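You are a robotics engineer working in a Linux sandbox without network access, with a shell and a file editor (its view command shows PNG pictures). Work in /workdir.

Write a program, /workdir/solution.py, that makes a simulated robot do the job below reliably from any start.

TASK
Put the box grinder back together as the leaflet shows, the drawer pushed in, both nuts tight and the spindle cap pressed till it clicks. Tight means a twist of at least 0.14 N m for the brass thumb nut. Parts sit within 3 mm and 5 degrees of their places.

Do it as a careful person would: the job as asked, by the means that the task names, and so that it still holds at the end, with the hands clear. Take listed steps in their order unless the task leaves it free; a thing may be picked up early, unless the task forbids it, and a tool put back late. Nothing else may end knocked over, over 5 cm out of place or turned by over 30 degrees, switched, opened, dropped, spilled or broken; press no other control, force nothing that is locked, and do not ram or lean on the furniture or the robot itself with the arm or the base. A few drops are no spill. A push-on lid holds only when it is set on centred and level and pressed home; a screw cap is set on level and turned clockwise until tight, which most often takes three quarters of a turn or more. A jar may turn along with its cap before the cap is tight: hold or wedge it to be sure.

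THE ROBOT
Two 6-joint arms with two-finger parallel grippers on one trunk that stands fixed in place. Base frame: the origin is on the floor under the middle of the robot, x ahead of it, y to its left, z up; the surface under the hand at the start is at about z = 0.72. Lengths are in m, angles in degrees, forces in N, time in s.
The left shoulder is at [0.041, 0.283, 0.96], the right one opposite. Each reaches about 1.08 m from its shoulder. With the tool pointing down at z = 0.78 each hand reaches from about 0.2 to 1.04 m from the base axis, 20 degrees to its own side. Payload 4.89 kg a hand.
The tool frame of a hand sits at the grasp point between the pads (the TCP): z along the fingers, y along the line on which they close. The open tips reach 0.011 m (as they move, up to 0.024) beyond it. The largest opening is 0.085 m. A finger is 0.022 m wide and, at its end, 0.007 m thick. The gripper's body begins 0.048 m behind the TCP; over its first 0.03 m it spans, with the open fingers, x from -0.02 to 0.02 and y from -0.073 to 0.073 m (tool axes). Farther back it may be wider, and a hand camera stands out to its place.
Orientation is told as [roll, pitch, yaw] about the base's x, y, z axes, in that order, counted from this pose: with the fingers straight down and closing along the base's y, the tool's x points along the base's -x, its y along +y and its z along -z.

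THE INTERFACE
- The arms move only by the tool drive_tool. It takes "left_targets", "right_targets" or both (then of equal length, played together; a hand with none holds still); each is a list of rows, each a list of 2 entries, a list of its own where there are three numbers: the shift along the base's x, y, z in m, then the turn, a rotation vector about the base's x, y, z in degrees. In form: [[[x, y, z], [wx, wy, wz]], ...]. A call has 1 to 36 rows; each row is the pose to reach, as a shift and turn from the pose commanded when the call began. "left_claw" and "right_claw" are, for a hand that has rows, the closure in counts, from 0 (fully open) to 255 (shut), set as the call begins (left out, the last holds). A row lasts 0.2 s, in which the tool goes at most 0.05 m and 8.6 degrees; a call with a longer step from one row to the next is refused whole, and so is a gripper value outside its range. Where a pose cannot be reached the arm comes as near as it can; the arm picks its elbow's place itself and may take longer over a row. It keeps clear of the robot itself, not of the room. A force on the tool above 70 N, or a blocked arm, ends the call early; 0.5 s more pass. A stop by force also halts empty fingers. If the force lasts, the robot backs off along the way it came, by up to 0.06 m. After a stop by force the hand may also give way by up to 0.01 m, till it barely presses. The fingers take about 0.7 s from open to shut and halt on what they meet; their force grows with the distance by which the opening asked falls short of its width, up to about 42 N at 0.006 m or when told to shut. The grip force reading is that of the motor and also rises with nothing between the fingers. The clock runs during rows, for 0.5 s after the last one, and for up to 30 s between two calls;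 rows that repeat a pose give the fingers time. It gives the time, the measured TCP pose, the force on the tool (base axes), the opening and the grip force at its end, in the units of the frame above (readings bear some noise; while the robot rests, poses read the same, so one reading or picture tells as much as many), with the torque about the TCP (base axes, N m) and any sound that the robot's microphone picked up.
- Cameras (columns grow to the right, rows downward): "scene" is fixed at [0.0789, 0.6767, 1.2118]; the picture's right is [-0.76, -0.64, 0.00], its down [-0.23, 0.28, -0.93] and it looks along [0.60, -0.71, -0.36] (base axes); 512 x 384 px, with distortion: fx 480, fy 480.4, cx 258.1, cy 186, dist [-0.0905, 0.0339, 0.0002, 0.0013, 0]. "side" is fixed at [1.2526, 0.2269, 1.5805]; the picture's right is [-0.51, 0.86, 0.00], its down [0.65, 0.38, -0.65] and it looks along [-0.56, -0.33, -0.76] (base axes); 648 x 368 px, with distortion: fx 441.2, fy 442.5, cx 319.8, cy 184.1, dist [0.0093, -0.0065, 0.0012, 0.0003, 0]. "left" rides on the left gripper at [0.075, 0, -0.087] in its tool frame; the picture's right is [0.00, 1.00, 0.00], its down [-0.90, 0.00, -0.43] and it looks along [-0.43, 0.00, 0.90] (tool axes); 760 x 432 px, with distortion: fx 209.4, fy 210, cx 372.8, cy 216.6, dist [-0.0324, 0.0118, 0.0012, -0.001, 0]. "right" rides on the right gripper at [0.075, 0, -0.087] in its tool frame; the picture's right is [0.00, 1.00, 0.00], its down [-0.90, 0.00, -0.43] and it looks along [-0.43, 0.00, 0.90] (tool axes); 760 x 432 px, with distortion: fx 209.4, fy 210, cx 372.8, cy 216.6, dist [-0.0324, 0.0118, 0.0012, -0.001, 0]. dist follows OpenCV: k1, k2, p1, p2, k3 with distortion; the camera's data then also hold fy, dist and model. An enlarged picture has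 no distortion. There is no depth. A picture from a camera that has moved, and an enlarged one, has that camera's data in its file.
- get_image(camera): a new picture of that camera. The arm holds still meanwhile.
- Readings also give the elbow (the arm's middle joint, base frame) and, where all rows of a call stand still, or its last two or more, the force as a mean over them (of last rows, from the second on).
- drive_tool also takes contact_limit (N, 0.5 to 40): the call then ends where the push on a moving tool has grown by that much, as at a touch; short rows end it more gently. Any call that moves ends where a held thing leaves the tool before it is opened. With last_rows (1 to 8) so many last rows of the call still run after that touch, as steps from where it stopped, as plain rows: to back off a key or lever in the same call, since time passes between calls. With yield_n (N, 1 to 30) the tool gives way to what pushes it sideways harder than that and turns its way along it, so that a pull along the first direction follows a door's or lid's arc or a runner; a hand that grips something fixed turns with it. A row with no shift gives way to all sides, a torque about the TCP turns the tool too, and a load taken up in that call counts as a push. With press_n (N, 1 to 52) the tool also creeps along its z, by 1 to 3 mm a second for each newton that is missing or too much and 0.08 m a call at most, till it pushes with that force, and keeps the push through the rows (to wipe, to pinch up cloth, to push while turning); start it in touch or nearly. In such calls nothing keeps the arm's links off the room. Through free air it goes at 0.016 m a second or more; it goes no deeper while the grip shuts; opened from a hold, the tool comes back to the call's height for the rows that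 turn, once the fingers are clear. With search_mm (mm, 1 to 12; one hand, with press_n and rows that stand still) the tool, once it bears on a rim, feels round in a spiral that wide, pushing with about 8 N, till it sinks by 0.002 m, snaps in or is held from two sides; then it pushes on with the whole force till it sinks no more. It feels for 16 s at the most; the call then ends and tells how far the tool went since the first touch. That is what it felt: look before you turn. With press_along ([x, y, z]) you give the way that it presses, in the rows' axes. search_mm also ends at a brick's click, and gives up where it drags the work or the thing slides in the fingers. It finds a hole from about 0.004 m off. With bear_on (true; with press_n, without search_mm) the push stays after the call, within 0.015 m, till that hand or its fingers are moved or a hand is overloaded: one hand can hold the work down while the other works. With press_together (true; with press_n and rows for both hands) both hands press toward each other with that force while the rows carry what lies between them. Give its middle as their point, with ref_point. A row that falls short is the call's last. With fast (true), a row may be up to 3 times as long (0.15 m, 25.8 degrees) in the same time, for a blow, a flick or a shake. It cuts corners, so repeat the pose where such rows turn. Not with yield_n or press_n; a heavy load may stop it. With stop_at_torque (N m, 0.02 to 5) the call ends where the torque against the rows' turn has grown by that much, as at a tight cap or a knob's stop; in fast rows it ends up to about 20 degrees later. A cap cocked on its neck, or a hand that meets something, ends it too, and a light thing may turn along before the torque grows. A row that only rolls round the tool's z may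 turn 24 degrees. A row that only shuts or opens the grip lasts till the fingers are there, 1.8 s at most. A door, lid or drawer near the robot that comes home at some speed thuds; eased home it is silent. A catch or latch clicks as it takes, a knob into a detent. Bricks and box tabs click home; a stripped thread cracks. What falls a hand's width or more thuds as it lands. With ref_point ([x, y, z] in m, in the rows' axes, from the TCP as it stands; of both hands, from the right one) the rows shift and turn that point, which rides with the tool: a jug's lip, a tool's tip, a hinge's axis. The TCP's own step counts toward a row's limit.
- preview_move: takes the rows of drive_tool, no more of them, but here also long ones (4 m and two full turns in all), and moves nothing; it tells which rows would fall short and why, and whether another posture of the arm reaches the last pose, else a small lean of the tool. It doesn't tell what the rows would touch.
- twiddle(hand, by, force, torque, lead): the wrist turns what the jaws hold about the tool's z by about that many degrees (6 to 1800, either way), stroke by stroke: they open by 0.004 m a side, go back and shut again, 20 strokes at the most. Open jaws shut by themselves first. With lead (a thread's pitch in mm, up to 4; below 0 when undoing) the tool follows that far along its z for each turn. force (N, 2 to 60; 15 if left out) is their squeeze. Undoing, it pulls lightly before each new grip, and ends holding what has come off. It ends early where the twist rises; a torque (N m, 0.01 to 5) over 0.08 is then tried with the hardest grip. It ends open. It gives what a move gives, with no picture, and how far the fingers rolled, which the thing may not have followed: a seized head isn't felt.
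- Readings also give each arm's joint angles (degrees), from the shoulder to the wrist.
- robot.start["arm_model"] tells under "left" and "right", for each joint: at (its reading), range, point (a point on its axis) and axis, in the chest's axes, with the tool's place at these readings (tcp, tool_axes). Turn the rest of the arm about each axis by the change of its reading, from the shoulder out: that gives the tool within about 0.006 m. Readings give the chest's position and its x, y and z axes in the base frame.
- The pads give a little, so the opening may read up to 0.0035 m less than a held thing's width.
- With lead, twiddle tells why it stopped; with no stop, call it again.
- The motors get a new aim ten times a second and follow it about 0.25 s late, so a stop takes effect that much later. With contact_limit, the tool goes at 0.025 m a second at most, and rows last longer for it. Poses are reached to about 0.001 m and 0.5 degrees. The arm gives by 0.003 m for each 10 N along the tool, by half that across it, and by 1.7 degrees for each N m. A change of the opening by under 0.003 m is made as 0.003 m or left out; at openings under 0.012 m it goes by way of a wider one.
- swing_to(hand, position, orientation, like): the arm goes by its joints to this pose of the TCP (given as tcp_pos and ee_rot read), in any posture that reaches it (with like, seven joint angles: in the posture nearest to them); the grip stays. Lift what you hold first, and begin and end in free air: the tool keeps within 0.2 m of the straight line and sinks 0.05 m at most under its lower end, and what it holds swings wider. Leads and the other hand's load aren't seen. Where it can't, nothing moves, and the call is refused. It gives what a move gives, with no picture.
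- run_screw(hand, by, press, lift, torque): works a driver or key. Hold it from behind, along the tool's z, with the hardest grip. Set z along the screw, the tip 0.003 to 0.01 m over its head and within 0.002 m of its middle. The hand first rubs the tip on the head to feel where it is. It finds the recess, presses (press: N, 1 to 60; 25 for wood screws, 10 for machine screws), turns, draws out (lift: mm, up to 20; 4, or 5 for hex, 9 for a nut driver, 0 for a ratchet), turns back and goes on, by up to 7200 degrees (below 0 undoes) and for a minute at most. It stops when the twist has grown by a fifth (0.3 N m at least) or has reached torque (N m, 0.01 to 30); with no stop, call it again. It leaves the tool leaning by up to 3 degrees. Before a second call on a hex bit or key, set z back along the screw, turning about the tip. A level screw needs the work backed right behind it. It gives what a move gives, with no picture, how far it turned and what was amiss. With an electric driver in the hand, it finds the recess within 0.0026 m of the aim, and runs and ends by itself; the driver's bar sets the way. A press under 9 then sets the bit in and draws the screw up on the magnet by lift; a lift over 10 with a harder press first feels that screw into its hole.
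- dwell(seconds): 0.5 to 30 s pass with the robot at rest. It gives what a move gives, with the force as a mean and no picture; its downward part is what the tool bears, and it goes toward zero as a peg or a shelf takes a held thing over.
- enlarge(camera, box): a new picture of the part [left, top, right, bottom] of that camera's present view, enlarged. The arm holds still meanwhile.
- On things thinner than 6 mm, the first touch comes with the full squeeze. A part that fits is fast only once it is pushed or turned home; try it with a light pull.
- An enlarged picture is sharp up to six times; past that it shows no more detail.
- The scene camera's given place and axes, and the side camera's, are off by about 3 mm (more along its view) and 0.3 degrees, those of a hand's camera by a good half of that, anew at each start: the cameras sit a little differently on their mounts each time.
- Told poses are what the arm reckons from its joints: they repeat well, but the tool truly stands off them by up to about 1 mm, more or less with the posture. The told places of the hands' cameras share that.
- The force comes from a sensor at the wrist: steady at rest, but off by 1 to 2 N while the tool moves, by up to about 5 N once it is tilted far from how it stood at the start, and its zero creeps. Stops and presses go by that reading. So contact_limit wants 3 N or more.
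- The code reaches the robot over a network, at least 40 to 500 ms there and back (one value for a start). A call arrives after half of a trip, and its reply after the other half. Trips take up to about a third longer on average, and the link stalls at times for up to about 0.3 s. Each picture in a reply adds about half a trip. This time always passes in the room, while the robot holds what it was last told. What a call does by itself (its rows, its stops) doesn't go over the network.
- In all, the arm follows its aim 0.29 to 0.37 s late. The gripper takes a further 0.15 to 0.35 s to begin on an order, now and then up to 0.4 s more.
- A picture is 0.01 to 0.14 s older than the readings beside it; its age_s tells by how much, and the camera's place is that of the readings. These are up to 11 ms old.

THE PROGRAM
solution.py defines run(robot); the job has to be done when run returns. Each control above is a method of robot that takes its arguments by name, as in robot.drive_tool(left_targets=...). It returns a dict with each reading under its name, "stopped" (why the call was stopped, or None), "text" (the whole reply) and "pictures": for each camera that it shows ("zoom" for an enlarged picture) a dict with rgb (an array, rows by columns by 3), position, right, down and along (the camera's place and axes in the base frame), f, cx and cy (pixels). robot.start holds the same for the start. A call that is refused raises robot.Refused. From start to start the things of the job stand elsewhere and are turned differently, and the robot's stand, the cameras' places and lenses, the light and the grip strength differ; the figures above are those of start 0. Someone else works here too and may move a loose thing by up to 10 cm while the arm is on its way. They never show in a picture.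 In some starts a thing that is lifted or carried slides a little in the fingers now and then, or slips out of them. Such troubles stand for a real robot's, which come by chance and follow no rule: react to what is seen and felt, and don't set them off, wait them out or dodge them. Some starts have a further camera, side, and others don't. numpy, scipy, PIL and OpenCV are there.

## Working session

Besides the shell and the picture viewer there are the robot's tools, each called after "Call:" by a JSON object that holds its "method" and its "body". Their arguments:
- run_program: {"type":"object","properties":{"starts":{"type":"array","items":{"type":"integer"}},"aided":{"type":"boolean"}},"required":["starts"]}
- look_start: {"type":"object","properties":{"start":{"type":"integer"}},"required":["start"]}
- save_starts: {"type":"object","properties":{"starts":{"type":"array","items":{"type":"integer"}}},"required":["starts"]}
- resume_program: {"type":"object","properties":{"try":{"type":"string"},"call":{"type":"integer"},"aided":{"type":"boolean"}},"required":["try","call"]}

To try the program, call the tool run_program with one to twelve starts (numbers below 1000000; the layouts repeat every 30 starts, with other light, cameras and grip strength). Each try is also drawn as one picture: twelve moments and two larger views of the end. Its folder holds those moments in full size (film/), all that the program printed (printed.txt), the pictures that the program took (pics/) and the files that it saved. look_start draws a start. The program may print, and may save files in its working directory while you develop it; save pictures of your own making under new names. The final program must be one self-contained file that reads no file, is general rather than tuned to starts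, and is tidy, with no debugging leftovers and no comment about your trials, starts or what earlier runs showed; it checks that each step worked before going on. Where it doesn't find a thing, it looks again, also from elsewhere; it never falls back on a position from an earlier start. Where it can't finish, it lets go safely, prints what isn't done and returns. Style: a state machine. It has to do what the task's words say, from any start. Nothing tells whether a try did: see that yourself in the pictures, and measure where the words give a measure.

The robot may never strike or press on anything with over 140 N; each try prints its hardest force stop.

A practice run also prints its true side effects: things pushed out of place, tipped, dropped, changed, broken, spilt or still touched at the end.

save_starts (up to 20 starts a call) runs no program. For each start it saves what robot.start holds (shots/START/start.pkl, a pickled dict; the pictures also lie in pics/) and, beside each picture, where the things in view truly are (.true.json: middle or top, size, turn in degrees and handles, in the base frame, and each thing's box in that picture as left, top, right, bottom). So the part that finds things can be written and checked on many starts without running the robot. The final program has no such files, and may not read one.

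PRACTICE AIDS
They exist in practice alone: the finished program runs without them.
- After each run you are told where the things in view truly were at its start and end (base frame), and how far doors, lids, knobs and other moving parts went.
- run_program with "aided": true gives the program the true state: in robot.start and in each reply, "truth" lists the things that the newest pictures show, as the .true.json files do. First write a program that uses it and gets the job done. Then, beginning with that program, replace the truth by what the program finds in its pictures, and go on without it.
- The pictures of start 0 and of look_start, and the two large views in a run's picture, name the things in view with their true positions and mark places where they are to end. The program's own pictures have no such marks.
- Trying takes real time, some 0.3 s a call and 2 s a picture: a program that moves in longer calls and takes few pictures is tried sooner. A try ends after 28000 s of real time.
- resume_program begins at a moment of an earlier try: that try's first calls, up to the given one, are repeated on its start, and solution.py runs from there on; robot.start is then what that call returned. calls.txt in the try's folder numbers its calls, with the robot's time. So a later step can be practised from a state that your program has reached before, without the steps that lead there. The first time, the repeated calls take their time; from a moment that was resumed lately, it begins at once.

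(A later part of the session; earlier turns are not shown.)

View /workdir/v/a.png

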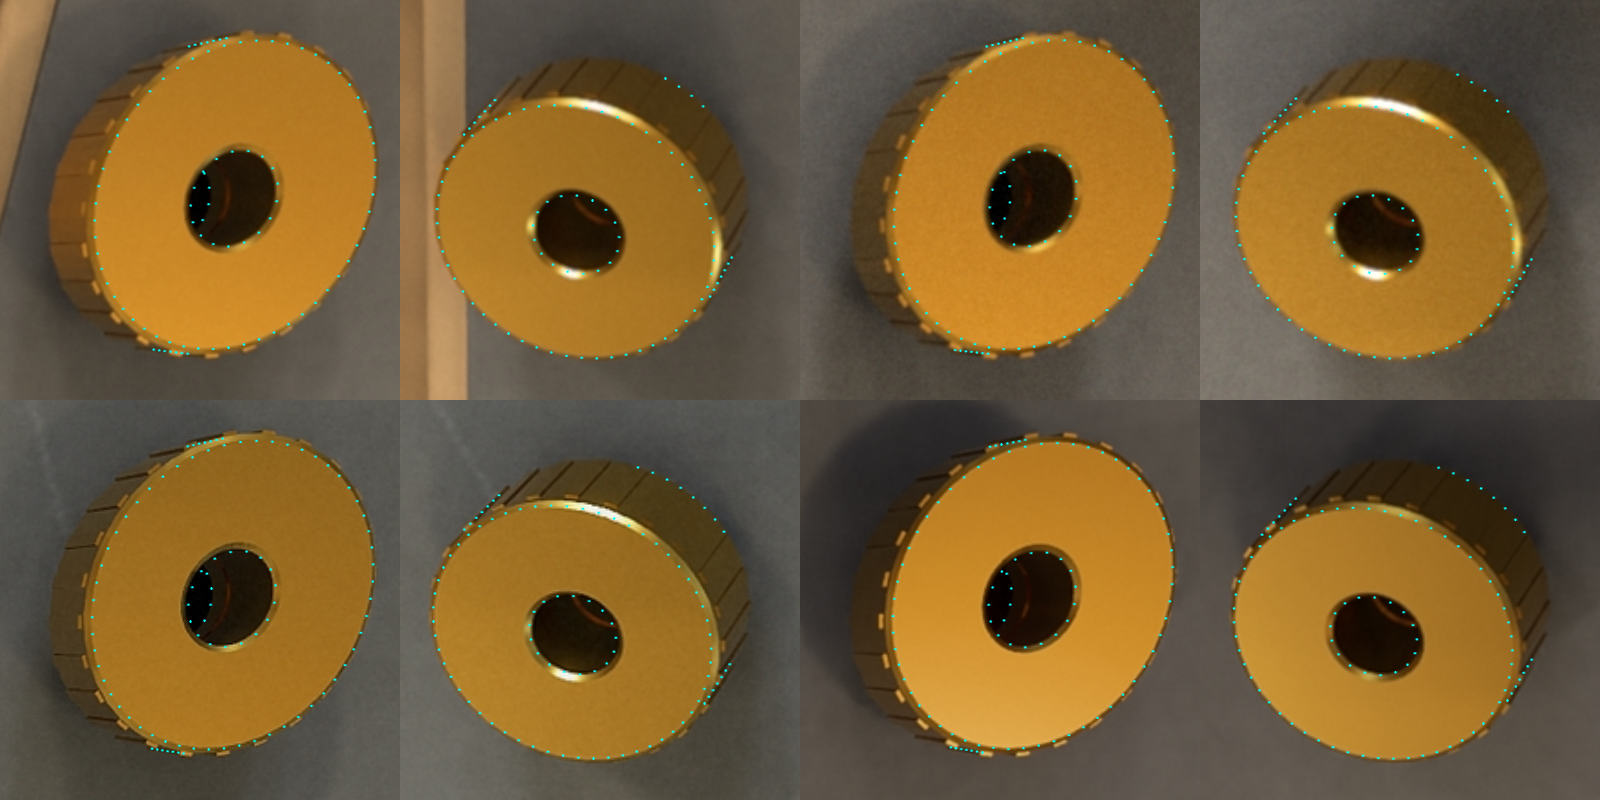

